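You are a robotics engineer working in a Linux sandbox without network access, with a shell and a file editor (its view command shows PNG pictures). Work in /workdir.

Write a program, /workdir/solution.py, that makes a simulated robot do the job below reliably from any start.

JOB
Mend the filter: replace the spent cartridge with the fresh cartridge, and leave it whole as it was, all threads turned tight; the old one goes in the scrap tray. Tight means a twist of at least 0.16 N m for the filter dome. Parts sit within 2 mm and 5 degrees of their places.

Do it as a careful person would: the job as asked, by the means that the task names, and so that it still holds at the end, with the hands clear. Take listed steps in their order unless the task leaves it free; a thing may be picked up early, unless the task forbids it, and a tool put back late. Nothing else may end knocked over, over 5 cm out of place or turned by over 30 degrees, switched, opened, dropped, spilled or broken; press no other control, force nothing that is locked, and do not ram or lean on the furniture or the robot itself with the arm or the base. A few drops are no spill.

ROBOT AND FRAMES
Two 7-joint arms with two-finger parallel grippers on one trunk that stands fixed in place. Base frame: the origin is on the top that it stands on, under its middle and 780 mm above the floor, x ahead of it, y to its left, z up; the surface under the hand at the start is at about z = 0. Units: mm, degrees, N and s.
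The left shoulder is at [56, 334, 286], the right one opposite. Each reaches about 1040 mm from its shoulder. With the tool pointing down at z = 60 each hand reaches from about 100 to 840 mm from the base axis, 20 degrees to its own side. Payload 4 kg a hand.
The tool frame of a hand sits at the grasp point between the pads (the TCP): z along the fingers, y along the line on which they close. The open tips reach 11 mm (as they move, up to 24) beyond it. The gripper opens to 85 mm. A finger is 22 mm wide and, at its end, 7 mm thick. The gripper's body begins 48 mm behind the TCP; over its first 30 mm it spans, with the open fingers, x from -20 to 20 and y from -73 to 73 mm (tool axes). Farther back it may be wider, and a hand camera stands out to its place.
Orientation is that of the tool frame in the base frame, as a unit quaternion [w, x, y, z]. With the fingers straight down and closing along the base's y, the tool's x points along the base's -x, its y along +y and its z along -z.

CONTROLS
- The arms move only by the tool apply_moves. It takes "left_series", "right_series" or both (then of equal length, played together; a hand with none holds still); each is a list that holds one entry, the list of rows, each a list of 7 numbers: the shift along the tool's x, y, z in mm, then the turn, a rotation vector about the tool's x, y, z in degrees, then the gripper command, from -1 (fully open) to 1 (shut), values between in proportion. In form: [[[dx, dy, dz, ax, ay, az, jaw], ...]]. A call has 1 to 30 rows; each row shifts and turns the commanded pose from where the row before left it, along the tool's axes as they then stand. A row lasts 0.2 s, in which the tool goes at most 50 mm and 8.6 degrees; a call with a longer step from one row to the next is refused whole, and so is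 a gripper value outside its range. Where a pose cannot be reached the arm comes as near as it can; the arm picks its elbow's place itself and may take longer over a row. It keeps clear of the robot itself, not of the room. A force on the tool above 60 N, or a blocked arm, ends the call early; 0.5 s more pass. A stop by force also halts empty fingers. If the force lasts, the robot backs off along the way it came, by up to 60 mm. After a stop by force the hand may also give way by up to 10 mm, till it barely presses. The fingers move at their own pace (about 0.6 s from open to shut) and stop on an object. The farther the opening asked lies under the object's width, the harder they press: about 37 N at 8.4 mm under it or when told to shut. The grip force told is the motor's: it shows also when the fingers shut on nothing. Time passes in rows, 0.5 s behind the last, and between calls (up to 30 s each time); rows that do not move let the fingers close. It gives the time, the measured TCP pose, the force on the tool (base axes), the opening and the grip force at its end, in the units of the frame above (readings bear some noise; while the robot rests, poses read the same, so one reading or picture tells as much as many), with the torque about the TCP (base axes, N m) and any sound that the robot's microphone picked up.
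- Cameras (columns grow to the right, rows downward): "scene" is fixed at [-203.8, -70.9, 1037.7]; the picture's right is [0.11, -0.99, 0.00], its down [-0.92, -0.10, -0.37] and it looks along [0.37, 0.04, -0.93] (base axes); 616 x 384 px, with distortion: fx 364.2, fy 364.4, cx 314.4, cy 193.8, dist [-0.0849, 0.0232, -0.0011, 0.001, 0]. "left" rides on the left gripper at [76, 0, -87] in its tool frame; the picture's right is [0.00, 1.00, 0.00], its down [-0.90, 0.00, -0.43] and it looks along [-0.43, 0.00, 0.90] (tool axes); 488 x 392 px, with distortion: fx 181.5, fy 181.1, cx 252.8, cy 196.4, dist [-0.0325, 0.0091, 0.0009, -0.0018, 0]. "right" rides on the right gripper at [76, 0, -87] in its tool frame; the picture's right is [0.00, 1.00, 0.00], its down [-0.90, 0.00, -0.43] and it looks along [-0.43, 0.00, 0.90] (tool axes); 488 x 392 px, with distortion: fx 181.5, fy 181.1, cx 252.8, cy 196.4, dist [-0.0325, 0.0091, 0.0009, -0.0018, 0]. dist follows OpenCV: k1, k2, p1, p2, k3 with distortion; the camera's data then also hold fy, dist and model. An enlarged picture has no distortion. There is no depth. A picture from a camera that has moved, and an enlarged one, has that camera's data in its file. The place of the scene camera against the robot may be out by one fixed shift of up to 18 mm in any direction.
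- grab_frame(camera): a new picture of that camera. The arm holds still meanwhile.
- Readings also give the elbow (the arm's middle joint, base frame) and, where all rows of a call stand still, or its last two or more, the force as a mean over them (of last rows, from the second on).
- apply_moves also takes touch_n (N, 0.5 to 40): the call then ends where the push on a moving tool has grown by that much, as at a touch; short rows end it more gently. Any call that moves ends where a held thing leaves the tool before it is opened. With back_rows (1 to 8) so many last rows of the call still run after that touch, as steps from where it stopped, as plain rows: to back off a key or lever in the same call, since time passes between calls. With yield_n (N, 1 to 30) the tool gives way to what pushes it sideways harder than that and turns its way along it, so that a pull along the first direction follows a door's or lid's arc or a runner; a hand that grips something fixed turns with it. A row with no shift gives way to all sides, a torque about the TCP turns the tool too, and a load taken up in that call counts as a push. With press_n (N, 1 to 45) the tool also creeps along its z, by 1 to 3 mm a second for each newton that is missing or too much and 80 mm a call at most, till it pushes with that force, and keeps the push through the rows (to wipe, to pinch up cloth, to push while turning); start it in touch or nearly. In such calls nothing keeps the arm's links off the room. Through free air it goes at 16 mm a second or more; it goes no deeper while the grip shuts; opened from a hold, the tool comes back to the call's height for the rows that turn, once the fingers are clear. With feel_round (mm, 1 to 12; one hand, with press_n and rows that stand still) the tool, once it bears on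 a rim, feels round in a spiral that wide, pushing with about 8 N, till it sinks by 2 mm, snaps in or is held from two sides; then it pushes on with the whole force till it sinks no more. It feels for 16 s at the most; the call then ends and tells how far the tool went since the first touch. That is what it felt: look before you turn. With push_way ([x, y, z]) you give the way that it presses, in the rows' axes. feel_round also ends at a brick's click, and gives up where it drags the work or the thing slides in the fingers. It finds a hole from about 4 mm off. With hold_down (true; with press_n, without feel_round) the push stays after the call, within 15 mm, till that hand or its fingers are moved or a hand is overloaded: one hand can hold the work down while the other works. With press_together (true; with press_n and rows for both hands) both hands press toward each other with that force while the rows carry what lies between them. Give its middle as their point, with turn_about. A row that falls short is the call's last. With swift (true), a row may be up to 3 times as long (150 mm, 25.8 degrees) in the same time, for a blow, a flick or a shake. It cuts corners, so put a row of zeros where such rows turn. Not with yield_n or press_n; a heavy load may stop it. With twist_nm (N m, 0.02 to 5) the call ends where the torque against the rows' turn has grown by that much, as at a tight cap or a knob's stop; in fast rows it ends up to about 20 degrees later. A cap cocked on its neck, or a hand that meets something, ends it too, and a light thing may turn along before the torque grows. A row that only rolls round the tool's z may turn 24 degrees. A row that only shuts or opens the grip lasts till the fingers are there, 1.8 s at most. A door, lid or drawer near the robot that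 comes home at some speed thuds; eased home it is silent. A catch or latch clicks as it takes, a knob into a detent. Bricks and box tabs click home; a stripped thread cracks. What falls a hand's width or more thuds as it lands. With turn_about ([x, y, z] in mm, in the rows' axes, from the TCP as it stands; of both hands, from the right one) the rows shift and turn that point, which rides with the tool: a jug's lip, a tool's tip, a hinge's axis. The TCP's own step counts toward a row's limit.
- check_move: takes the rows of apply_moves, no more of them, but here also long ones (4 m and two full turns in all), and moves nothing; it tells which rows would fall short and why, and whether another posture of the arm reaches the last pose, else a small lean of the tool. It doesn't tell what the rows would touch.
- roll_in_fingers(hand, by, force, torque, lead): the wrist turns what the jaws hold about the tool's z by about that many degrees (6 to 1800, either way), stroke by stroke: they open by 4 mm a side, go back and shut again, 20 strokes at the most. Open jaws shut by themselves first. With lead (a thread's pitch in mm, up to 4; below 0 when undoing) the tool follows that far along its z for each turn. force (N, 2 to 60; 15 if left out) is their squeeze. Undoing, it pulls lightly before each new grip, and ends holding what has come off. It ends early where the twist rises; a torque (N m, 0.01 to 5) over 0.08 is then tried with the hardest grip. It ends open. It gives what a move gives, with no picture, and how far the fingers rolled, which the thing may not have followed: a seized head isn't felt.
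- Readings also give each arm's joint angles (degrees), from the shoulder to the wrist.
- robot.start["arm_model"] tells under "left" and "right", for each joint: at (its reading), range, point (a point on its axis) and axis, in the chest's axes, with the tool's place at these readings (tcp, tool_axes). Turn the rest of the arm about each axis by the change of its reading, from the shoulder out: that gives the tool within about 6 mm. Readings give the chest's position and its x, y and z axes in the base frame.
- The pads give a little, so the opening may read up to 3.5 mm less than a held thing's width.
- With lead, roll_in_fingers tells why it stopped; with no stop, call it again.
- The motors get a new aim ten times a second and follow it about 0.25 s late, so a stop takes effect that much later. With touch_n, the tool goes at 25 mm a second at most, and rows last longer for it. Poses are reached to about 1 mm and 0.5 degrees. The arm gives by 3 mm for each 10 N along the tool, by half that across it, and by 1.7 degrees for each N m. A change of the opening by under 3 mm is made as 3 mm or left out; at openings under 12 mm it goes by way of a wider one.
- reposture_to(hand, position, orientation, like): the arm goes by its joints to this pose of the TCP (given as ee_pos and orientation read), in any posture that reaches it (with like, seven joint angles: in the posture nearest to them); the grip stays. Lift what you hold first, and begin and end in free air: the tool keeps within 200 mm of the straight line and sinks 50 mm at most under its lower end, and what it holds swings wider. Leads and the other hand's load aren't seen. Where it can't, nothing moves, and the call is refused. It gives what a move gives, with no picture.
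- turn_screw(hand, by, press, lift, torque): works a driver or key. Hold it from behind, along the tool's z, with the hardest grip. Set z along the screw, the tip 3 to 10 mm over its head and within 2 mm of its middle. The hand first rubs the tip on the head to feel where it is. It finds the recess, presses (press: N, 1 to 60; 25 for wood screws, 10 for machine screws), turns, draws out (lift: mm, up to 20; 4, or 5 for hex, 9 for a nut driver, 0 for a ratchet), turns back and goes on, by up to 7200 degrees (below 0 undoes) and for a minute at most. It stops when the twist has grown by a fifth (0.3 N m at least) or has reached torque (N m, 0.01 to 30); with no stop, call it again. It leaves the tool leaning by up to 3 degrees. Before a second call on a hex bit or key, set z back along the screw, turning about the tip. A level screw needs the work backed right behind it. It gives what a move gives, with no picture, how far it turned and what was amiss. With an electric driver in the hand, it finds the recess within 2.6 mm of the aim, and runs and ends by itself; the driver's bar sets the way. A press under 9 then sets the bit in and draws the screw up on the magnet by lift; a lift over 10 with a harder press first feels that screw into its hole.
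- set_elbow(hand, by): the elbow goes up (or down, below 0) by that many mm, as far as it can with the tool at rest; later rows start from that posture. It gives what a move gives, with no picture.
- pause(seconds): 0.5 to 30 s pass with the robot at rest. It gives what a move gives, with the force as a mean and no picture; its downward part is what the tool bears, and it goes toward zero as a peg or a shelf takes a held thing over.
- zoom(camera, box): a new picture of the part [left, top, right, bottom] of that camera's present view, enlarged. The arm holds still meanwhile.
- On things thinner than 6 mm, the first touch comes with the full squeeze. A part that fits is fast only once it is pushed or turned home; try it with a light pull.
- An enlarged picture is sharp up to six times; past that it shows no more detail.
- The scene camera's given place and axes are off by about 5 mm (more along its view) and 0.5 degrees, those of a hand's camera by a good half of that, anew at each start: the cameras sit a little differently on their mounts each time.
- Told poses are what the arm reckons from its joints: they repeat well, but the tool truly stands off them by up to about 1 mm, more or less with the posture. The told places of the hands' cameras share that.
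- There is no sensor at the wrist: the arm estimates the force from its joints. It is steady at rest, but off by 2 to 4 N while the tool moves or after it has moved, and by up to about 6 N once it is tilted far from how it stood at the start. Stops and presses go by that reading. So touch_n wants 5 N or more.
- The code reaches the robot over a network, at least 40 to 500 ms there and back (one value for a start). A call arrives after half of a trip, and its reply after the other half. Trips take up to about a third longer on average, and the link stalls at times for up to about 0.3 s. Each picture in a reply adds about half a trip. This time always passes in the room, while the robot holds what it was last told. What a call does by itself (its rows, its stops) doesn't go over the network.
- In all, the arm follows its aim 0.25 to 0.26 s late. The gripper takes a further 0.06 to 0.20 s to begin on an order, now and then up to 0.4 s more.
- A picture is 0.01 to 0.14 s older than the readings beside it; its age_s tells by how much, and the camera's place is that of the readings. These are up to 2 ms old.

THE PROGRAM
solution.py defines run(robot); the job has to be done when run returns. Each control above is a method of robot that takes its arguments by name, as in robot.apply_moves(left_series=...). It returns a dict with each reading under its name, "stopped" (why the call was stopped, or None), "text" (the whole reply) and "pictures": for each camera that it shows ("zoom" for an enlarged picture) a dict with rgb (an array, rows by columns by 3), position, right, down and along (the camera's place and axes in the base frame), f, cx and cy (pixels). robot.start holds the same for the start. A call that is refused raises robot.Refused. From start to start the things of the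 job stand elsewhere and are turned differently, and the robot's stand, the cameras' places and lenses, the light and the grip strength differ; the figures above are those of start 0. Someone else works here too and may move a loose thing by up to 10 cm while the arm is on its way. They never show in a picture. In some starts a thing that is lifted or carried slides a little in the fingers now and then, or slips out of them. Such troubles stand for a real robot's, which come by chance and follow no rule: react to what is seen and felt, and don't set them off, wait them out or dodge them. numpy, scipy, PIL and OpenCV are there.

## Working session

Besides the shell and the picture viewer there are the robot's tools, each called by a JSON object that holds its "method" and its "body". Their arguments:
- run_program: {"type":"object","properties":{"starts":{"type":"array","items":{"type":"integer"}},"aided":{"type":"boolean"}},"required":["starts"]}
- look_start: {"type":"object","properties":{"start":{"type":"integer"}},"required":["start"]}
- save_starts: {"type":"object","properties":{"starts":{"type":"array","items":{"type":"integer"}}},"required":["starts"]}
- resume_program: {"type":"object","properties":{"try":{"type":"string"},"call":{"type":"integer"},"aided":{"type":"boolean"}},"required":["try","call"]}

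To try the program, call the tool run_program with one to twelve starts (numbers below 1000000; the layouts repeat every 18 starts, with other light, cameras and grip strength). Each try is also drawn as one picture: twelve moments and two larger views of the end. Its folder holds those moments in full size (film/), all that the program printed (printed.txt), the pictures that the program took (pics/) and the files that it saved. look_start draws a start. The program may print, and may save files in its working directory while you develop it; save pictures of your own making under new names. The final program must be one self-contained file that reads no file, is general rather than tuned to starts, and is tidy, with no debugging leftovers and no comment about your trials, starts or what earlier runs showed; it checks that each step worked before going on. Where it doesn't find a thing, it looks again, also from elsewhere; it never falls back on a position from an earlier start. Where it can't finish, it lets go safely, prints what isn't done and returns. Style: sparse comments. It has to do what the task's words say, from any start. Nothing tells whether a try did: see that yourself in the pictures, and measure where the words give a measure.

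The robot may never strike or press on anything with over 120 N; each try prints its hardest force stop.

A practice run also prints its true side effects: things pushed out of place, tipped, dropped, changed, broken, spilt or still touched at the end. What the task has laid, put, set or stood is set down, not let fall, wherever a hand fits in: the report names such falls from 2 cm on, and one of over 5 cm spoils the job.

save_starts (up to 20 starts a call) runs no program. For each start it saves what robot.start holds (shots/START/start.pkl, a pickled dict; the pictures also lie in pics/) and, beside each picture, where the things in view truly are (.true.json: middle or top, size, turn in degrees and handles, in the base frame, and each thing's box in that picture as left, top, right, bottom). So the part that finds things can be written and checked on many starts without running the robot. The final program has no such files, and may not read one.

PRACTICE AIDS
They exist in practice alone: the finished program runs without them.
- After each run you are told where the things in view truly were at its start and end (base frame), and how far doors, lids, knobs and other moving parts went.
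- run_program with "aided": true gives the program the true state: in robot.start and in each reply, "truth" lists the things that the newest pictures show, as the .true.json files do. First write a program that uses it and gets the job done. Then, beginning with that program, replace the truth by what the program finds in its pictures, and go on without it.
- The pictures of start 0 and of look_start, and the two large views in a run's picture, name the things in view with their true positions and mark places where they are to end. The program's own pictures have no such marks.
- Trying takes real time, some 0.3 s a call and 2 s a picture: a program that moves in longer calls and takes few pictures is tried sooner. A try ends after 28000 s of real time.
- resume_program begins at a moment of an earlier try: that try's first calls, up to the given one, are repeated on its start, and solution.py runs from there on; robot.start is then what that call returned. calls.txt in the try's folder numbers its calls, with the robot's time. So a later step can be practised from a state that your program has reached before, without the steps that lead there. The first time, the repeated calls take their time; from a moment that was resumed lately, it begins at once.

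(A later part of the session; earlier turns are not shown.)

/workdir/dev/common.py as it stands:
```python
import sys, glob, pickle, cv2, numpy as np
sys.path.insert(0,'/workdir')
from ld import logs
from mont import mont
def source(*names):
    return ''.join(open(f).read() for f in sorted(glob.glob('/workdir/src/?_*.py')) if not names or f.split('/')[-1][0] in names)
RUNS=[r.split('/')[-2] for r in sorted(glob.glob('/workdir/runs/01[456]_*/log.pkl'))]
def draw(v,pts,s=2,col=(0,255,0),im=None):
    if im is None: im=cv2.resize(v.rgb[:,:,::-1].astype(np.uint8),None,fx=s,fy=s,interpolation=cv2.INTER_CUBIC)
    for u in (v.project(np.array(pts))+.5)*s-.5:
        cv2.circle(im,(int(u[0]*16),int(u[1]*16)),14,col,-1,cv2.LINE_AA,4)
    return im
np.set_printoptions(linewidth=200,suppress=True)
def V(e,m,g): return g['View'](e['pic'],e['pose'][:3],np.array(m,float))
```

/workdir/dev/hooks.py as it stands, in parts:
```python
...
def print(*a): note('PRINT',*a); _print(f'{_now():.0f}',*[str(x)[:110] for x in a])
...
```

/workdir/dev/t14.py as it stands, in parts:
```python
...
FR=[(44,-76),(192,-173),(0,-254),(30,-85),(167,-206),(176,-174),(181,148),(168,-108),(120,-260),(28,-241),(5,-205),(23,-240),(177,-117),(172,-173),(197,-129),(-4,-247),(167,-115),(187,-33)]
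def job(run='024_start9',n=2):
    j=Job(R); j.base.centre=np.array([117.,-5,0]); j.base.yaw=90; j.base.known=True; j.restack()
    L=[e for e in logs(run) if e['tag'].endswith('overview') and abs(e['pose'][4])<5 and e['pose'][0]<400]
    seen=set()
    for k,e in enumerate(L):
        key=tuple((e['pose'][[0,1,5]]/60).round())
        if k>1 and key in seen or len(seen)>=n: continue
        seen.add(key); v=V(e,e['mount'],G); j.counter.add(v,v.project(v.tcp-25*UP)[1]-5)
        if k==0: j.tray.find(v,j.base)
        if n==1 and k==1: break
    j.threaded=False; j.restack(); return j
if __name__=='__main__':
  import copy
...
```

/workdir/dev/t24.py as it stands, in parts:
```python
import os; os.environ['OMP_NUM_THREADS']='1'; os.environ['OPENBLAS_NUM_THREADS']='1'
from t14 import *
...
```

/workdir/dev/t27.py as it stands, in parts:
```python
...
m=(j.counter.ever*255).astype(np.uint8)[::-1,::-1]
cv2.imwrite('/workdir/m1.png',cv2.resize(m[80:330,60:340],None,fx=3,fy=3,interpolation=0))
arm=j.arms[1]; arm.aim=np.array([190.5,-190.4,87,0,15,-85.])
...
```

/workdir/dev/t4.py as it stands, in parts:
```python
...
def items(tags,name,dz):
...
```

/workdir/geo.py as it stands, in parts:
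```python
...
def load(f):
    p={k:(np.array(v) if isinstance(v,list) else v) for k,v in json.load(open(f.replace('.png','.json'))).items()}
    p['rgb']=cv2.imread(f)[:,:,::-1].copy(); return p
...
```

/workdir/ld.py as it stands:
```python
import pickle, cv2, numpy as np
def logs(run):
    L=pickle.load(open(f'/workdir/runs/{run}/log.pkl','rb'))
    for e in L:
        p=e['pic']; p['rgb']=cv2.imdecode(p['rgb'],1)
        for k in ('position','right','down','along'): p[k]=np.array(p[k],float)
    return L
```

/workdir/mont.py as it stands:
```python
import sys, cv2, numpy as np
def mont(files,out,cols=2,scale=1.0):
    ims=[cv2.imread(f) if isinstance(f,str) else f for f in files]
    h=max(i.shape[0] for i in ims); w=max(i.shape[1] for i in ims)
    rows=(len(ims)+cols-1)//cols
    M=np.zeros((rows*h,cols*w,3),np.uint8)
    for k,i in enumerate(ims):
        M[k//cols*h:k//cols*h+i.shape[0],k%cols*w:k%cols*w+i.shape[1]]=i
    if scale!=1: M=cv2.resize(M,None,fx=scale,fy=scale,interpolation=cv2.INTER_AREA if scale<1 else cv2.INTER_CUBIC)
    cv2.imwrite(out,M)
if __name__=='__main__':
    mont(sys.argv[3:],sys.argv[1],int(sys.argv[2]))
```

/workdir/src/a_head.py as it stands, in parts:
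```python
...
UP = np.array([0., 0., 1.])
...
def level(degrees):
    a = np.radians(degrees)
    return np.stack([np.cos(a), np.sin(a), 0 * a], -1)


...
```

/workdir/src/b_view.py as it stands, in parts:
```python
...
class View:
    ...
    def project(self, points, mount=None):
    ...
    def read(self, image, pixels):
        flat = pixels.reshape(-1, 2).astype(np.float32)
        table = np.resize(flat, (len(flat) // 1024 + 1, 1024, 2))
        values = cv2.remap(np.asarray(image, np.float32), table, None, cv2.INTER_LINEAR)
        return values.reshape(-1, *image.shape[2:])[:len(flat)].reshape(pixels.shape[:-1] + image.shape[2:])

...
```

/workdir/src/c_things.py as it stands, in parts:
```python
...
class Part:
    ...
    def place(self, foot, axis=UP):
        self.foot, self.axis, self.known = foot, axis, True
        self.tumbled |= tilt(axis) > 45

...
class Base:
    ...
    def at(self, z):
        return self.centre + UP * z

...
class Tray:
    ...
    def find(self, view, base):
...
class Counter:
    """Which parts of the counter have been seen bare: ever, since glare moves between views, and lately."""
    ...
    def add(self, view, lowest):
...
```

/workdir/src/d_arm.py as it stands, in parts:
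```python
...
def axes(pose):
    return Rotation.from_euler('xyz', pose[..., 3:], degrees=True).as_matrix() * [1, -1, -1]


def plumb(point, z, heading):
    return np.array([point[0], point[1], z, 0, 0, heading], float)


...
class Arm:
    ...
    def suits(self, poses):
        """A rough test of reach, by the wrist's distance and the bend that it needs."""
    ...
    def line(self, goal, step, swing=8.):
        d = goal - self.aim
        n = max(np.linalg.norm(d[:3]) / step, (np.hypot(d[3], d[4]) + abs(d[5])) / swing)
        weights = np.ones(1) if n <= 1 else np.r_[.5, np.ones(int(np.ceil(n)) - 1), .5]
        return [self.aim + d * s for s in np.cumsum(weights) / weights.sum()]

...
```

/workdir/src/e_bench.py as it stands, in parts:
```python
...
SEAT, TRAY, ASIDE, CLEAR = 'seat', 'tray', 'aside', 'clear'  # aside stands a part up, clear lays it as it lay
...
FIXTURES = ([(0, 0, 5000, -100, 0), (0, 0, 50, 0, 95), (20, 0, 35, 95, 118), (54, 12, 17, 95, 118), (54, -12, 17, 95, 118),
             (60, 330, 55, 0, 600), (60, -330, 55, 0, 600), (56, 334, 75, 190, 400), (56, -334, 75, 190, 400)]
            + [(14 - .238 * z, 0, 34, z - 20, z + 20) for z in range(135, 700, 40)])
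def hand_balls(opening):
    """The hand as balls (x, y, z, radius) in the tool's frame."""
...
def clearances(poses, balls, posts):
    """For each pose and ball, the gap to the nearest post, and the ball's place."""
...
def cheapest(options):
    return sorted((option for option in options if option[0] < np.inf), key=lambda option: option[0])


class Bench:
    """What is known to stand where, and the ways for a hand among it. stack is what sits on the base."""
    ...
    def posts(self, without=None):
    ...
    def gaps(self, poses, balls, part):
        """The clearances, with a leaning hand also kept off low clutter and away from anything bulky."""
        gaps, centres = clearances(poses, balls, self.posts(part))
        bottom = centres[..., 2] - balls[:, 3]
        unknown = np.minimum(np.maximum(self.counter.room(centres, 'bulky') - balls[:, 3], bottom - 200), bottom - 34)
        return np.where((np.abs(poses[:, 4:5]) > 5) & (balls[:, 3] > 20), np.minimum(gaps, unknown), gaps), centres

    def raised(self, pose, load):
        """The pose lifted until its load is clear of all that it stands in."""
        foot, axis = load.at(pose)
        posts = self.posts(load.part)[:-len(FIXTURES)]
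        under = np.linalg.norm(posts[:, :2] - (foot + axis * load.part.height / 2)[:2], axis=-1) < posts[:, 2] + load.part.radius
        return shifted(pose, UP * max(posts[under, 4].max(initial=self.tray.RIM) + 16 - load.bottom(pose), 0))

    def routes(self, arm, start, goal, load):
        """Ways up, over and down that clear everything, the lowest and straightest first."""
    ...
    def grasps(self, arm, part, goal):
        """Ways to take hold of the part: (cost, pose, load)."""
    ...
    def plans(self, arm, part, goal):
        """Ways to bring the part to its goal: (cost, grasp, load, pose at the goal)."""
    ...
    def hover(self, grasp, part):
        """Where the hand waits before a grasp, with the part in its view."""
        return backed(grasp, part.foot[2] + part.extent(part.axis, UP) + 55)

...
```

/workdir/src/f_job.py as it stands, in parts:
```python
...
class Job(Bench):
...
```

```bash
cd /workdir/dev; cat > t28.py <<'E'
from common import *
import re,os
for r in sorted(glob.glob('/workdir/runs/*/log.txt')):
    t=open(r).read(); name=r.split('/')[-2]
    ev=[l.split('Setback:')[1].strip()[:45] for l in t.split('\n') if 'Setback' in l and 'on purpose' not in l]
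    pos=[]
    for m in re.finditer(r'sight fresh.*TRUE mid \[([-\d.]+), ([-\d.]+), ([-\d.]+)\] tilt (\d+)',t):
        p=tuple(int(float(x)) for x in m.groups())
        if not pos or abs(p[0]-pos[-1][0])+abs(p[1]-pos[-1][1])>8: pos.append(p)
    if 'TRUE' in t and int(name[:3])>=20: print(name,pos[:3],list(dict.fromkeys(ev))[:3])
E
python t28.py | cut -c1-220; python - <<'E'
import json,glob
f=glob.glob('/workdir/shots/0/pics/*scene*.true.json'); print(f)
for t in json.load(open(f[0])) if isinstance(json.load(open(f[0])),list) else json.load(open(f[0])).get('things'): print({k:v for k,v in t.items() if k!='box'})
E
```

```text
020_start0 [(44, -76, 31, 0), (-16, -107, 31, 0), (118, -5, 53, 0)] ['the fresh cartridge is not where it was seen']
020_start15 [(-4, -247, 31, 0), (118, -5, 53, 0)] []
020_start2 [(0, -254, 31, 0), (116, -5, 53, 0)] []
020_start32 [(197, -129, 31, 0)] ['the right arm fell short of its goal', 'apply_moves was refused: row 1 steps farther ']
020_start6 [(181, 148, 31, 0), (117, -5, 53, 0)] []
020_start8 [(120, -260, 31, 0), (118, -5, 53, 0)] []
024_start10 [(5, -205, 31, 0), (117, -5, 53, 0)] []
024_start11 [(23, -240, 31, 0), (117, -4, 53, 0)] []
024_start17 [(187, -33, 31, 0), (118, -5, 53, 0)] []
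024_start25 [(168, -108, 31, 0), (118, -5, 53, 0)] ['the brass screen is not where it was seen']
024_start3 [(30, -85, 31, 0), (117, -4, 53, 0)] []
024_start30 [(177, -117, 31, 0), (118, -5, 53, 0)] []
024_start32 [(197, -129, 31, 0), (117, -5, 53, 0)] ['the dome slipped out of the fingers']
024_start4 [(167, -206, 31, 0), (118, -5, 53, 0)] []
024_start9 [(28, -241, 31, 0), (118, -5, 53, 0)] ['the brass screen is not where it was seen']
025_start12 [(177, -117, 31, 0), (219, -183, 31, 0), (117, -5, 53, 0)] ['the fresh cartridge is not where it was seen', 'neither hand can take the brass screen']
025_start14 [(197, -129, 31, 0), (118, -5, 53, 0)] []
025_start16 [(167, -115, 31, 0), (236, -121, 31, 0), (118, -5, 53, 0)] ['the fresh cartridge is not where it was seen', 'the dome is not where it was seen', 'neither hand can take the dome']
025_start17 [(187, -33, 31, 0), (130, -11, 69, 0)] ['the fresh cartridge is not where it was seen', 'neither hand can take the fresh cartridge']
025_start6 [(181, 148, 31, 0), (118, -5, 53, 0)] ['the spent cartridge is not where it was seen', 'the spent cartridge did not go down to its pl', 'the spent cartridge is not standing where it ']
025_start7 [(168, -108, 31, 0), (188, -113, 16, 91), (97, -94, 31, 0)] []
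026_start12 [(177, -117, 31, 0), (117, -5, 53, 0)] ['the fingers missed the brass screen']
026_start13 [(172, -173, 31, 0)] ['the dome slipped out of the fingers', 'the brass screen is not to be seen']
026_start14 [(197, -129, 31, 0)] ['the spent cartridge is not where it was seen', 'the fingers missed the spent cartridge']
026_start16 [(167, -115, 31, 0), (228, -125, 16, 90), (129, -106, 31, 0)] ['the fresh cartridge is not where it was seen', 'the fingers missed the fresh cartridge', 'the fingers missed the dome']
026_start17 [(187, -33, 31, 0), (132, -11, 69, 0), (117, -5, 53, 0)] []
026_start5 [(176, -174, 31, 0), (118, -5, 53, 0)] ['the dome is not where it was seen', 'the fingers missed the dome']
026_start6 [(181, 148, 31, 0)] ['neither hand could take the spent cartridge w', 'the spent cartridge is not where it was seen']
026_start7 [(168, -108, 31, 0), (133, -55, 49, 0), (117, -4, 53, 0)] []
027_start0 [(44, -76, 31, 0), (117, -5, 53, 0)] ['the fingers missed the brass screen']
027_start1 [(192, -173, 31, 0), (117, -5, 53, 0)] []
027_start12 [(177, -117, 31, 0), (214, -207, 31, 0), (117, -6, 53, 0)] ['the fingers missed the fresh cartridge', 'the brass screen is not where it was seen', 'the brass screen is not standing where it was']
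027_start14 [(197, -129, 31, 0), (118, -5, 53, 0)] ['the brass screen is not where it was seen']
027_start17 [(187, -33, 31, 0), (199, -140, 16, 91), (187, -66, 16, 91)] []
027_start3 [(30, -85, 31, 0), (118, -4, 53, 0)] []
027_start4 [(167, -206, 31, 0), (117, -7, 53, 0)] []
027_start7 [(168, -108, 31, 0), (118, -5, 53, 0)] ['the brass screen is not where it was seen', 'the left hand has no free way']
028_start13 [(172, -173, 31, 0), (240, -162, 31, 0), (163, -130, 16, 91)] ['the fresh cartridge is not where it was seen', 'the fresh cartridge did not go down to its pl']
028_start16 [(167, -115, 31, 0), (116, -5, 53, 0)] []
028_start5 [(176, -174, 31, 0), (117, -5, 53, 0)] ['the dome slipped out of the fingers']
028_start6 [(181, 148, 31, 0)] ['neither hand could take the spent cartridge w']
028_start7 [(168, -108, 31, 0), (118, -5, 53, 0)] ['the fingers missed the brass screen']
029_start13 [(172, -173, 31, 0), (151, -241, 31, 0), (199, -107, 16, 91)] ['the fresh cartridge is not where it was seen']
029_start38 [(0, -254, 31, 0), (117, -4, 53, 0)] []
029_start44 [(120, -260, 31, 0), (117, -5, 53, 0)] []
029_start45 [(28, -241, 31, 0), (6, -194, 31, 0), (117, -5, 53, 0)] ['the brass screen slipped out of the fingers', 'the fingers missed the fresh cartridge', 'the fingers missed the brass screen']
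029_start46 [(5, -205, 31, 0), (117, -6, 53, 0)] []
029_start47 [(23, -240, 31, 0), (118, -5, 53, 0)] []
029_start51 [(-4, -247, 31, 0), (-15, -306, 31, 0)] ['the fresh cartridge is not where it was seen', 'neither hand could take the fresh cartridge w']
['/workdir/shots/0/pics/000_scene.true.json']
{'name': 'fresh cartridge', 'centre': [44.0, -76.0, 31.0], 'size': [32.0, 32.0, 62.0], 'yaw': -62.0, 'tilt': 0, 'foot_top_z': [0.0, 62.0]}
{'name': 'filter dome', 'centre': [117.0, -5.0, 79.0], 'size': [55.0, 55.0, 118.0], 'yaw': -90.0, 'tilt': 0, 'foot_top_z': [20.0, 138.0]}
{'name': 'filter scrap', 'top': [87.0, 200.0, 4.0], 'size': [114.0, 84.0], 'yaw': -90.0}
{'name': 'measuring jug', 'centre': [560.0, 220.0, 73.0], 'size': [173.0, 120.0, 145.0], 'yaw': 78.0, 'tilt': 0, 'foot_top_z': [0.0, 145.0], 'handles': [[577.0, 299.0, 80.0]]}
{'name': 'filter leaflet', 'centre': [357.0, -245.0, 115.0], 'size': [330.0, 173.0, 231.0], 'yaw': -90.0, 'tilt': 0, 'foot_top_z': [0.0, 231.0]}
{'name': 'funnel', 'centre': [555.0, 10.0, 63.0], 'size': [135.0, 115.0, 125.0], 'yaw': -65.0, 'tilt': 0, 'foot_top_z': [0.0, 125.0]}
{'name': 'rinsing bowl', 'centre': [320.0, 220.0, 40.0], 'size': [194.0, 194.0, 81.0], 'yaw': -90.0, 'tilt': 0, 'foot_top_z': [0.0, 81.0]}
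{'name': 'kitchen scale', 'centre': [335.0, 15.0, 9.0], 'size': [170.0, 220.0, 18.0], 'yaw': -86.0, 'tilt': 0, 'foot_top_z': [0.0, 18.0]}
{'name': 'cleaner plug', 'centre': [648.0, -350.0, 150.0], 'size': [36.0, 40.0, 43.0], 'yaw': -90.0, 'tilt': 90, 'foot_top_z': [130.0, 170.0]}
{'name': 'kitchen scale tare button', 'centre': [253.0, -46.0, 19.0], 'handles': [[253.0, -46.0, 21.0]], 'moves': 'slides', 'axis': [0.0, 0.0, -1.0], 'now': -0.0, 'shut_open': [0.0, 2.0]}
{'name': 'cleaner cord', 'centre': [616.0, -377.0, 36.0], 'corners': [[637.0, -351.0, 106.0], [636.0, -349.0, 59.0], [563.0, -440.0, 19.0], [563.0, -440.0, 19.0]], 'top_z': 118.0}
{'name': 'cleaner lid', 'centre': [498.0, -500.0, 124.0], 'handles': [[445.0, -500.0, 141.0]], 'moves': 'turns', 'axis': [0.0, 1.0, 0.0], 'pivot': [586.0, -500.0, 124.0], 'now': -0.0, 'shut_open': [0.0, 95.0]}
```

```bash
cd /workdir/dev; cat > t29.py <<'E'
import os; os.environ['OMP_NUM_THREADS']='1'; os.environ['OPENBLAS_NUM_THREADS']='1'
from t14 import *
def replay(run,until):
    j=Job(R); j.base.centre=np.array([116.8,-4.2,0]); j.base.yaw=-90; j.base.known=True; j.threaded=False
    for e in logs(run):
        if e['tag'].endswith('overview') and e['time']<until:
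            v=V(e,e['mount'],G); j.counter.add(v,v.project(v.tcp+25*axes(e['pose'])[:,2])[1]-5)
            if not j.tray.known: j.tray.find(v,j.base)
    return j
if __name__=='__main__':
    j=replay('029_start51',545)
    j.spent.place(np.array([83,183,4.])); j.stack=[]; j.dome.place(np.array([185,-75,0.])); j.screen.place(np.array([178,55,0.]))
    j.fresh.place(np.array([-14.7,-304.2,0]))
    for arm in j.arms:
        print(arm.side)
        for c,g,load,rest in j.plans(arm,j.fresh,SEAT)[:12]:
            print(round(c),g.round(),rest.round(),'there',next(j.routes(arm,plumb((150,0),380,0),j.hover(g,j.fresh),None),None) is not None,'on',next(j.routes(arm,j.raised(g,load),j.raised(rest,load),load),None) is not None)
    ims=[]
    for e in logs('029_start51'):
        if e['tag'].endswith('overview') and 425<e['time']<545:
            v=V(e,e['mount'],G); im=draw(v,[[-15,-306,0],[-15,-306,62]],1); cv2.line(im,(0,int(v.project(v.tcp-25*UP)[1]-5)),(488,int(v.project(v.tcp-25*UP)[1]-5)),(0,0,255)); ims.append(im); print(e['side'],e['pose'].round())
    cv2.imwrite('/workdir/m1.png',np.vstack([np.hstack(ims[:2]),np.hstack(ims[2:4])]))
E
python t29.py; grep -n "check_move" ../runs/029_start51/log.txt | cut -c1-250 | head -5
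```

```text
right
left
137 [ -19. -303.   55.    0.   30. -196.] [120.  -1.  77.   0.  30.  40.] there False on False
141 [ -19. -302.   55.    0.   30. -206.] [120.  -1.  77.   0.  30.  40.] there False on False
151 [ -19. -304.   55.    0.   30. -186.] [120.  -1.  77.   0.  30.  40.] there False on False
161 [ -18. -302.   55.    0.   30. -216.] [120.  -1.  77.   0.  30.  40.] there False on False
177 [ -19. -304.   55.    0.   30. -176.] [120.  -1.  77.   0.  30.  40.] there False on False
197 [ -18. -301.   55.    0.   30. -226.] [120.  -1.  77.   0.  30.  40.] there True on False
257 [ -17. -300.   55.    0.   30. -236.] [120.  -1.  77.   0.  30.  40.] there True on False
366 [ -17. -300.   55.    0.   30. -246.] [120.  -1.  77.   0.  30.  40.] there True on False
left [130.  -1. 300.   0.  -0.  -0.]
left [ 130. -111.  270.    0.   -0.   50.]
left [130. 110. 270.   0.   0. -50.]
right [130.   1. 300.   0.  -0.   0.]
```

View /workdir/m1.png

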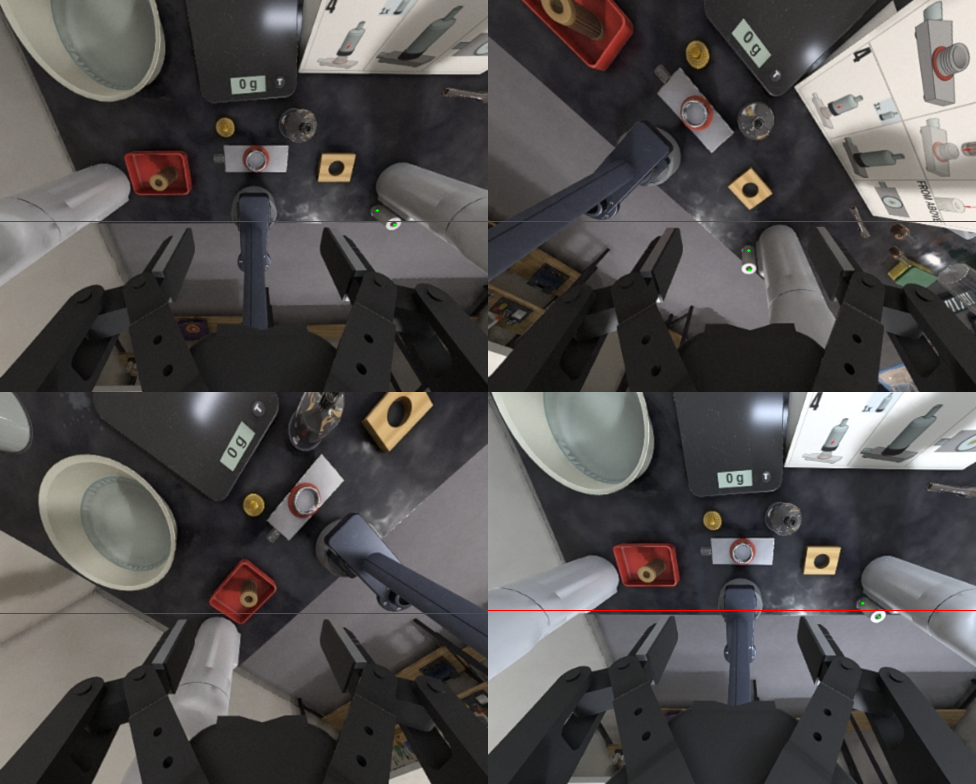

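```bash
cd /workdir/dev; cat > t30.py <<'E'
import os; os.environ['OMP_NUM_THREADS']='1'; os.environ['OPENBLAS_NUM_THREADS']='1'
from t14 import *
import copy, multiprocessing as mp
cv2.setNumThreads(1)
J0=job('024_start9',1)
def best(j,part,goal):
    for c,arm,ps in cheapest((ps[0][0],arm,ps) for arm in j.arms for ps in [j.plans(arm,part,goal)] if ps):
        for _,g,load,rest in ps[:15]:
            if next(j.routes(arm,plumb((130,0),300,0),j.hover(g,part),None),None) and next(j.routes(arm,j.raised(g,load),j.raised(rest,load),load),None):
                return c,arm,g,load,rest
def prep(k):
    j=copy.deepcopy(J0); j.fresh.place(np.array([*FR[k],0.]))
    for part,goal in ((j.dome,ASIDE),(j.screen,ASIDE),(j.spent,TRAY)):
        c,arm,g,load,rest=best(j,part,goal); j.stack.pop(); part.place(*load.at(rest))
    return j
def free(j,p):
    x,y=p
    if x<-25: return False
    if clearances(np.array([[x,y,30,0,0,0.]]),np.array([[0,0,0,16.]]),j.posts(j.fresh)[np.arange(len(j.posts(j.fresh)))!=len(j.posts(j.fresh))-len(FIXTURES)])[0].min()<6: return False
    if abs(x-97)<30+20 and abs(y+175)<27+20: return False
    if x>225-22 and -85-20<y<100+20: return False
    if x>270-22 and y<-80: return False
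    if np.hypot(x-320,y-220)<97+20: return False
    return True
def case(a):
    k,seed=a; j=PRE[k]; rng=np.random.default_rng(seed*100+k)
    while True:
        p=(np.array(FR[k])+level(rng.uniform(0,360))[:2]*rng.uniform(50,100)).round()
        if free(j,p): break
    j=copy.deepcopy(j); j.fresh.place(np.array([*p,0.])); s=''; t0=time.time()
    for _ in range(3):
        for goal in (SEAT,ASIDE):
            o=best(j,j.fresh,goal)
            if o: break
        if not o: return k,p,False,s+' NONE grasps '+str([len(j.grasps(a,j.fresh,ASIDE)) for a in j.arms]),time.time()-t0
        c,arm,g,load,rest=o; s+=f' {goal}:{arm.side[0]}{c:.0f} {g[4]:.0f}/{g[5]:.0f}>{rest[4]:.0f}/{rest[5]:.0f}'
        if goal==SEAT: return k,p,True,s,time.time()-t0
        j.fresh.place(*load.at(rest))
    return k,p,False,s+' LOOP',time.time()-t0
if __name__=='__main__':
    with mp.Pool(2) as p: PRE=p.map(prep,range(18))
    with mp.Pool(2) as p: res=p.map(case,[(k,s) for k in range(18) for s in range(int(os.environ.get('N',10)))],1)
    print(sum(r[2] for r in res),'of',len(res),'max time',max(r[4] for r in res))
    for r in res:
        if not r[2] or 'aside' in r[3] or os.environ.get('ALL'): print(r[0],r[1],r[3],f'{r[4]:.1f}')
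E
time N=12 timeout 570 python t30.py
```

```text
213 of 216 max time 41.031343936920166
8 [ 170. -324.]  NONE grasps [0, 10] 41.0
15 [ -17. -313.]  NONE grasps [0, 7] 12.3
15 [ -18. -338.]  NONE grasps [0, 4] 4.2
real	2m14.056s
user	4m23.517s
sys	0m0.495s
```

```bash
cd /workdir/dev; cat > t31.py <<'E'
import t30
from t30 import *
def routes(self, arm, start, goal, load):
    balls = np.vstack([hand_balls(load.width), load.balls()]) if load else hand_balls(85)
    part = load and load.part
    need = np.minimum(self.gaps(np.array([start, goal]), balls, part)[0].min(0) - 2, 12)
    def clear(*poses):
        path = np.vstack([np.linspace(a, b, 20) for a, b in zip(poses, poses[1:])])
        return arm.suits(path[5:-5]).all() and (self.gaps(path, balls, part)[0] > need).all()
    ways = product(range(0, 220, 20), (0, 50, 100, 170), (False, True), (.5, 0, 1))
    for rise, detour, sloped, turned in sorted(ways, key=lambda way: way[0] + .6 * way[1]):
        a, b = (np.r_[end[:2], rise + (end[2] if sloped else max(start[2], goal[2])), end[3:]] for end in (start, goal))
        middle = a + (b - a) * np.repeat([.5, turned], 3) + [detour, 0, 0, 0, 0, 0]
        if clear(a,middle,b):
            yield [a, middle, b, goal] if detour or turned != .5 else [a, b, goal]
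    hub=self.base.at(260)+[30,0,0]
    ins=[]
    for end in (start,goal):
        ok=[]
        for lift,share,lean in product((0,40,80,130),(.3,.5,.7),(1,0)):
            h=plumb(hub,hub[2],end[5]); m=np.r_[end[:2]+(hub[:2]-end[:2])*share,end[2]+lift,0,end[4]*lean,end[5]]
            if clear(end,m,h): ok=[m,h]; break
        ins.append(ok)
    if all(ins) and clear(ins[0][1],ins[1][1]): yield ins[0]+ins[1][::-1]+[goal]
    elif os.environ.get('V'): print([len(i) for i in ins],start.round(),goal.round())
if not os.environ.get('OLD'): Bench.routes=routes
for k,p in ((8,(170,-324)),(15,(-17,-313)),(15,(-18,-338)),(15,(-15,-304))):
    j=prep(k); j.fresh.place(np.array([*p,0.])); t0=time.time()
    arm=j.arms[1]
    for c,g,load,rest in j.plans(arm,j.fresh,SEAT)[:5]:
        print(p,round(c),g.round(),rest.round(),'hover suits',arm.suits(j.hover(g,j.fresh)[None]),'there',next(j.routes(arm,plumb((130,0),300,0),j.hover(g,j.fresh),None),None) is not None,'on',next(j.routes(arm,j.raised(g,load),j.raised(rest,load),load),None) is not None)
E
V=1 python t31.py
```

```text
(170, -324) 53 [ 171. -322.   56.    0.   15.   60.] [119.  -4.  78.   0.  15.  30.] hover suits [ True] there True on True
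(170, -324) 88 [ 172. -320.   55.    0.   30.   70.] [120.  -2.  77.   0.  30.  40.] hover suits [ True] there True on True
(170, -324) 96 [ 171. -322.   56.    0.   15.   70.] [119.  -4.  78.   0.  15.  30.] hover suits [ True] there True on True
(170, -324) 124 [ 172. -320.   55.    0.  -30. -110.] [ 121.   -3.   77.    0.  -30. -150.] hover suits [ True] there True on True
(170, -324) 131 [ 171. -320.   55.    0.  -30. -100.] [ 121.   -3.   77.    0.  -30. -150.] hover suits [ True] there True on True
[0, 2] [ -21. -312.   99.    0.   30. -196.] [120.  -2. 109.   0.  30.  40.]
(-17, -313) 131 [ -21. -312.   55.    0.   30. -196.] [120.  -2.  77.   0.  30.  40.] hover suits [ True] there True on False
[0, 2] [ -21. -312.   99.    0.   30. -186.] [120.  -2. 109.   0.  30.  40.]
(-17, -313) 132 [ -21. -312.   55.    0.   30. -186.] [120.  -2.  77.   0.  30.  40.] hover suits [ True] there True on False
[0, 2] [ -21. -311.   99.    0.   30. -206.] [120.  -2. 109.   0.  30.  40.]
(-17, -313) 147 [ -21. -311.   55.    0.   30. -206.] [120.  -2.  77.   0.  30.  40.] hover suits [ True] there True on False
[2, 0] [130.   0. 300.   0.   0.   0.] [ -57. -316.  117.    0.   30. -176.]
[0, 2] [ -21. -313.   99.    0.   30. -176.] [120.  -2. 109.   0.  30.  40.]
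(-17, -313) 150 [ -21. -313.   55.    0.   30. -176.] [120.  -2.  77.   0.  30.  40.] hover suits [False] there False on False
[0, 2] [ -21. -310.   99.    0.   30. -216.] [120.  -2. 109.   0.  30.  40.]
(-17, -313) 178 [ -21. -310.   55.    0.   30. -216.] [120.  -2.  77.   0.  30.  40.] hover suits [ True] there True on False
[2, 0] [130.   0. 300.   0.   0.   0.] [ -58. -334.  117.    0.   30. -186.]
[0, 2] [ -22. -338.   99.    0.   30. -186.] [120.  -2. 109.   0.  30.  40.]
(-18, -338) 145 [ -22. -338.   55.    0.   30. -186.] [120.  -2.  77.   0.  30.  40.] hover suits [False] there False on False
[0, 2] [ -22. -337.   99.    0.   30. -196.] [120.  -2. 109.   0.  30.  40.]
(-18, -338) 174 [ -22. -337.   55.    0.   30. -196.] [120.  -2.  77.   0.  30.  40.] hover suits [ True] there True on False
[0, 2] [ -22. -336.   99.    0.   30. -206.] [120.  -2. 109.   0.  30.  40.]
(-18, -338) 223 [ -22. -336.   55.    0.   30. -206.] [120.  -2.  77.   0.  30.  40.] hover suits [ True] there True on False
[0, 2] [ -22. -335.   99.    0.   30. -216.] [120.  -2. 109.   0.  30.  40.]
(-18, -338) 307 [ -22. -335.   55.    0.   30. -216.] [120.  -2.  77.   0.  30.  40.] hover suits [ True] there True on False
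[0, 2] [ -19. -303.   99.    0.   30. -196.] [120.  -2. 109.   0.  30.  40.]
(-15, -304) 128 [ -19. -303.   55.    0.   30. -196.] [120.  -2.  77.   0.  30.  40.] hover suits [ True] there True on False
[0, 2] [ -19. -302.   99.    0.   30. -206.] [120.  -2. 109.   0.  30.  40.]
(-15, -304) 133 [ -19. -302.   55.    0.   30. -206.] [120.  -2.  77.   0.  30.  40.] hover suits [ True] there True on False
[0, 2] [ -19. -304.   99.    0.   30. -186.] [120.  -2. 109.   0.  30.  40.]
(-15, -304) 140 [ -19. -304.   55.    0.   30. -186.] [120.  -2.  77.   0.  30.  40.] hover suits [ True] there True on False
[0, 2] [ -19. -301.   99.    0.   30. -216.] [120.  -2. 109.   0.  30.  40.]
(-15, -304) 152 [ -19. -301.   55.    0.   30. -216.] [120.  -2.  77.   0.  30.  40.] hover suits [ True] there True on False
[2, 0] [130.   0. 300.   0.   0.   0.] [ -55. -307.  117.    0.   30. -176.]
[0, 2] [ -19. -304.   99.    0.   30. -176.] [120.  -2. 109.   0.  30.  40.]
(-15, -304) 166 [ -19. -304.   55.    0.   30. -176.] [120.  -2.  77.   0.  30.  40.] hover suits [False] there False on False
```

```bash
cd /workdir/dev; cat > t32.py <<'E'
from t30 import *
j=prep(15); j.fresh.place(np.array([-15,-304,0.])); arm=j.arms[1]
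c,g,load,rest=j.plans(arm,j.fresh,SEAT)[0]; end=j.raised(g,load); hub=j.base.at(260)+[30,0,0]
balls = np.vstack([hand_balls(load.width), load.balls()])
need = np.minimum(j.gaps(np.array([end, j.raised(rest,load)]), balls, j.fresh)[0].min(0) - 2, 12); print(need[:15].round())
for lift,share,lean in product((0,80),(.3,.5,.7),(1,0)):
    h=plumb(hub,hub[2],end[5]); m=np.r_[end[:2]+(hub[:2]-end[:2])*share,end[2]+lift,0,end[4]*lean,end[5]]
    path=np.vstack([np.linspace(end,m,20),np.linspace(m,h,20)]); d=j.gaps(path,balls,j.fresh)[0]-need; k=np.unravel_index(d.argmin(),d.shape)
    print(lift,share,lean,''.join('.x'[int(not s)] for s in arm.suits(path)),d.min().round(),k,path[k[0]].round())
E
python t32.py
```

```text
[12. 12. 12. 12. 12. 12. 12. 12. 12. 12. 12. 12. 12. 12. 12.]
0 0.3 1 ........................................ -4.0 (np.int64(5), np.int64(7)) [  -6. -279.   99.    0.   30. -196.]
0 0.3 0 ........................................ -23.0 (np.int64(19), np.int64(6)) [  31. -213.   99.    0.    0. -196.]
0 0.5 1 ........................................ -9.0 (np.int64(23), np.int64(6)) [  77. -130.  124.    0.   25. -196.]
0 0.5 0 ........................................ -7.0 (np.int64(5), np.int64(2)) [   3. -264.   99.    0.   22. -196.]
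0 0.7 1 ........................................ -50.0 (np.int64(19), np.int64(6)) [  97.  -94.   99.    0.   30. -196.]
0 0.7 0 ........................................ -5.0 (np.int64(3), np.int64(2)) [  -1. -270.   99.    0.   25. -196.]
80 0.3 1 ........................................ -7.0 (np.int64(11), np.int64(10)) [  10. -251.  145.    0.   30. -196.]
80 0.3 0 ........................................ -26.0 (np.int64(14), np.int64(10)) [  17. -237.  158.    0.    8. -196.]
80 0.5 1 ........................................ -6.0 (np.int64(8), np.int64(10)) [  16. -240.  132.    0.   30. -196.]
80 0.5 0 ........................................ -18.0 (np.int64(8), np.int64(10)) [  16. -240.  132.    0.   17. -196.]
80 0.7 1 ........................................ -43.0 (np.int64(19), np.int64(6)) [  97.  -94.  179.    0.   30. -196.]
80 0.7 0 ........................................ -13.0 (np.int64(6), np.int64(10)) [  17. -237.  124.    0.   21. -196.]
```

```bash
cd /workdir/dev; cat > t31.py <<'E'
import t30
from t30 import *
def routes(self, arm, start, goal, load):
    balls = np.vstack([hand_balls(load.width), load.balls()]) if load else hand_balls(85)
    part = load and load.part
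    ends = self.gaps(np.array([start, goal]), balls, part)[0].min(0) - 2
    def clear(margin,*poses):
        path = np.vstack([np.linspace(a, b, 20) for a, b in zip(poses, poses[1:])])
        return arm.suits(path[5:-5]).all() and (self.gaps(path, balls, part)[0] > np.minimum(ends,margin)).all()
    ways = product(range(0, 220, 20), (0, 50, 100, 170), (False, True), (.5, 0, 1))
    for rise, detour, sloped, turned in sorted(ways, key=lambda way: way[0] + .6 * way[1]):
        a, b = (np.r_[end[:2], rise + (end[2] if sloped else max(start[2], goal[2])), end[3:]] for end in (start, goal))
        middle = a + (b - a) * np.repeat([.5, turned], 3) + [detour, 0, 0, 0, 0, 0]
        if clear(12,a,middle,b):
            yield [a, middle, b, goal] if detour or turned != .5 else [a, b, goal]
    def exits(end):
        hub=plumb(self.base.centre+[30,0,0],260,end[5])
        for margin,lift,dx,dy,lean in product((12,5),(0,40,80),(0,40,80,-20),(.3,.5),(1,0)):
            m=np.r_[end[0]+dx,end[1]+(hub[1]-end[1])*dy,end[2]+lift,0,end[4]*lean,end[5]]
            if clear(margin,end,m,hub): return [m,hub]
    a,b=exits(start),exits(goal)
    if a and b and clear(12,a[1],b[1]): yield a+b[::-1]+[goal]
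    elif os.environ.get('V'): print(bool(a),bool(b),start.round(),goal.round())
if not os.environ.get('OLD'): Bench.routes=routes
for k,p in ((8,(170,-324)),(15,(-17,-313)),(15,(-18,-338)),(15,(-15,-304))):
    j=prep(k); j.fresh.place(np.array([*p,0.])); t0=time.time()
    arm=j.arms[1]
    for c,g,load,rest in j.plans(arm,j.fresh,SEAT)[:3]:
        w=next(j.routes(arm,j.raised(g,load),j.raised(rest,load),load),None)
        print(p,round(c),g.round(),rest.round(),'hover suits',arm.suits(j.hover(g,j.fresh)[None]),'there',next(j.routes(arm,plumb((130,0),300,0),j.hover(g,j.fresh),None),None) is not None,'on',w and w[0].round())
E
V=1 python t31.py
```

```text
(170, -324) 53 [ 171. -322.   56.    0.   15.   60.] [119.  -4.  78.   0.  15.  30.] hover suits [ True] there True on [ 171. -227.  140.    0.   15.   60.]
(170, -324) 88 [ 172. -320.   55.    0.   30.   70.] [120.  -2.  77.   0.  30.  40.] hover suits [ True] there True on [ 172. -225.  139.    0.   30.   70.]
(170, -324) 96 [ 171. -322.   56.    0.   15.   70.] [119.  -4.  78.   0.  15.  30.] hover suits [ True] there True on [ 171. -227.  140.    0.   15.   70.]
(-17, -313) 131 [ -21. -312.   55.    0.   30. -196.] [120.  -2.  77.   0.  30.  40.] hover suits [ True] there True on [ -41. -220.   99.    0.    0. -196.]
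(-17, -313) 132 [ -21. -312.   55.    0.   30. -186.] [120.  -2.  77.   0.  30.  40.] hover suits [ True] there True on [ -21. -220.   99.    0.   30. -186.]
(-17, -313) 147 [ -21. -311.   55.    0.   30. -206.] [120.  -2.  77.   0.  30.  40.] hover suits [ True] there True on [ -41. -219.   99.    0.    0. -206.]
(-18, -338) 145 [ -22. -338.   55.    0.   30. -186.] [120.  -2.  77.   0.  30.  40.] hover suits [False] there True on [ -22. -238.   99.    0.   30. -186.]
(-18, -338) 174 [ -22. -337.   55.    0.   30. -196.] [120.  -2.  77.   0.  30.  40.] hover suits [ True] there True on [ -22. -237.   99.    0.   30. -196.]
(-18, -338) 223 [ -22. -336.   55.    0.   30. -206.] [120.  -2.  77.   0.  30.  40.] hover suits [ True] there True on [ -22. -237.  139.    0.   30. -206.]
(-15, -304) 128 [ -19. -303.   55.    0.   30. -196.] [120.  -2.  77.   0.  30.  40.] hover suits [ True] there True on [ -39. -213.   99.    0.    0. -196.]
(-15, -304) 133 [ -19. -302.   55.    0.   30. -206.] [120.  -2.  77.   0.  30.  40.] hover suits [ True] there True on [ -39. -213.   99.    0.    0. -206.]
(-15, -304) 140 [ -19. -304.   55.    0.   30. -186.] [120.  -2.  77.   0.  30.  40.] hover suits [ True] there True on [ -19. -214.   99.    0.   30. -186.]
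```

```bash
cd /workdir/dev; cat > t33.py <<'E'
from t14 import *
res=[]; ims=[]
for r in sorted(glob.glob('/workdir/runs/02[4-9]_*/log.pkl')):
    run=r.split('/')[-2]; c=Counter(); ground={k:np.zeros_like(c.ever) for k in (3,5,7)}; n=0
    for e in logs(run):
        if e['tag'].endswith('overview'):
            v=V(e,e['mount'],G); got=[]; m=c.measure; c.measure=lambda b:(got.append(b),m(b)); c.add(v,v.project(v.tcp+25*axes(e['pose'])[:,2])[1]-5); c.measure=m
            if not got: continue
            n+=1; bare=got[0]
            for k in ground:
                lab=cv2.connectedComponents(cv2.erode(bare.astype(np.uint8),np.ones((k,k))),connectivity=4)[1]
                near=np.unique(lab[c.cells[...,0]<c.TRUNK]); ground[k]|=cv2.dilate(np.isin(lab,near[near>0]).astype(np.uint8),np.ones((k,k)))>0
    sc=(c.cells[...,0]>240)&(c.cells[...,0]<400)&(c.cells[...,1]>-50)&(c.cells[...,1]<85)
    print(run,n,'scale ever %.2f'%c.ever[sc].mean(),['%.2f'%ground[k][sc].mean() for k in ground],['%.2f'%(ground[k][~sc].sum()/c.ever[~sc].sum()) for k in ground])
    if len(ims)<6 and n>4: ims.append(cv2.resize((c.ever*100+ground[5]*155).astype(np.uint8)[::-1,::-1][120:320,60:340],None,fx=1.5,fy=1.5,interpolation=0))
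cv2.imwrite('/workdir/m1.png',np.vstack([np.hstack(ims[:3]),np.hstack(ims[3:6])]))
E
python t33.py
```

```text
024_start10 5 scale ever 0.62 ['0.00', '0.00', '0.00'] ['0.95', '0.92', '0.90']
024_start11 5 scale ever 0.58 ['0.29', '0.29', '0.29'] ['0.96', '0.94', '0.92']
024_start17 5 scale ever 0.57 ['0.55', '0.00', '0.00'] ['0.98', '0.94', '0.93']
024_start25 6 scale ever 0.60 ['0.55', '0.00', '0.00'] ['0.98', '0.93', '0.91']
024_start3 5 scale ever 0.58 ['0.55', '0.00', '0.00'] ['0.97', '0.93', '0.91']
024_start30 5 scale ever 0.57 ['0.00', '0.00', '0.00'] ['0.96', '0.93', '0.91']
024_start32 6 scale ever 0.57 ['0.21', '0.00', '0.00'] ['0.96', '0.94', '0.92']
024_start4 5 scale ever 0.56 ['0.53', '0.53', '0.00'] ['0.98', '0.96', '0.94']
024_start9 6 scale ever 0.56 ['0.00', '0.00', '0.00'] ['0.96', '0.94', '0.92']
025_start12 6 scale ever 0.61 ['0.00', '0.00', '0.00'] ['0.94', '0.92', '0.91']
025_start14 6 scale ever 0.55 ['0.00', '0.00', '0.00'] ['0.95', '0.94', '0.93']
025_start16 16 scale ever 0.93 ['0.00', '0.00', '0.00'] ['0.52', '0.50', '0.47']
025_start17 6 scale ever 0.60 ['0.56', '0.00', '0.00'] ['0.98', '0.93', '0.92']
025_start6 15 scale ever 0.59 ['0.00', '0.00', '0.00'] ['0.95', '0.92', '0.90']
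025_start7 7 scale ever 0.61 ['0.24', '0.23', '0.00'] ['0.97', '0.95', '0.92']
026_start12 23 scale ever 0.74 ['0.00', '0.00', '0.00'] ['0.94', '0.91', '0.89']
026_start13 276 scale ever 0.92 ['0.86', '0.00', '0.00'] ['0.53', '0.44', '0.43']
026_start14 62 scale ever 0.89 ['0.00', '0.00', '0.00'] ['0.80', '0.78', '0.76']
026_start16 195 scale ever 0.94 ['0.51', '0.15', '0.00'] ['0.50', '0.48', '0.45']
026_start17 6 scale ever 0.57 ['0.55', '0.55', '0.00'] ['0.98', '0.96', '0.92']
026_start5 94 scale ever 0.93 ['0.00', '0.00', '0.00'] ['0.50', '0.48', '0.44']
026_start6 48 scale ever 0.89 ['0.11', '0.00', '0.00'] ['0.89', '0.85', '0.78']
026_start7 6 scale ever 0.59 ['0.56', '0.23', '0.23'] ['0.98', '0.94', '0.91']
027_start0 7 scale ever 0.56 ['0.00', '0.00', '0.00'] ['0.96', '0.93', '0.90']
027_start1 6 scale ever 0.59 ['0.00', '0.00', '0.00'] ['0.95', '0.93', '0.91']
027_start12 13 scale ever 0.90 ['0.00', '0.00', '0.00'] ['0.83', '0.79', '0.75']
027_start14 7 scale ever 0.55 ['0.00', '0.00', '0.00'] ['0.95', '0.94', '0.93']
027_start17 8 scale ever 0.58 ['0.00', '0.00', '0.00'] ['0.95', '0.94', '0.93']
027_start3 5 scale ever 0.58 ['0.55', '0.00', '0.00'] ['0.97', '0.92', '0.91']
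027_start4 6 scale ever 0.56 ['0.51', '0.00', '0.00'] ['0.97', '0.94', '0.93']
027_start7 15 scale ever 0.81 ['0.00', '0.00', '0.00'] ['0.93', '0.89', '0.80']
028_start13 25 scale ever 0.60 ['0.00', '0.00', '0.00'] ['0.95', '0.94', '0.92']
028_start16 8 scale ever 0.59 ['0.00', '0.00', '0.00'] ['0.95', '0.93', '0.91']
028_start5 12 scale ever 0.89 ['0.00', '0.00', '0.00'] ['0.88', '0.80', '0.78']
028_start6 9 scale ever 0.57 ['0.00', '0.00', '0.00'] ['0.95', '0.93', '0.90']
028_start7 7 scale ever 0.60 ['0.56', '0.00', '0.00'] ['0.98', '0.94', '0.92']
029_start13 12 scale ever 0.79 ['0.00', '0.00', '0.00'] ['0.93', '0.91', '0.89']
029_start38 5 scale ever 0.57 ['0.56', '0.55', '0.00'] ['0.98', '0.96', '0.93']
029_start44 5 scale ever 0.61 ['0.00', '0.00', '0.00'] ['0.96', '0.94', '0.93']
029_start45 10 scale ever 0.71 ['0.57', '0.55', '0.55'] ['0.94', '0.90', '0.89']
029_start46 5 scale ever 0.64 ['0.00', '0.00', '0.00'] ['0.95', '0.93', '0.91']
029_start47 5 scale ever 0.58 ['0.00', '0.00', '0.00'] ['0.95', '0.93', '0.91']
029_start51 22 scale ever 0.90 ['0.00', '0.00', '0.00'] ['0.88', '0.80', '0.77']
```

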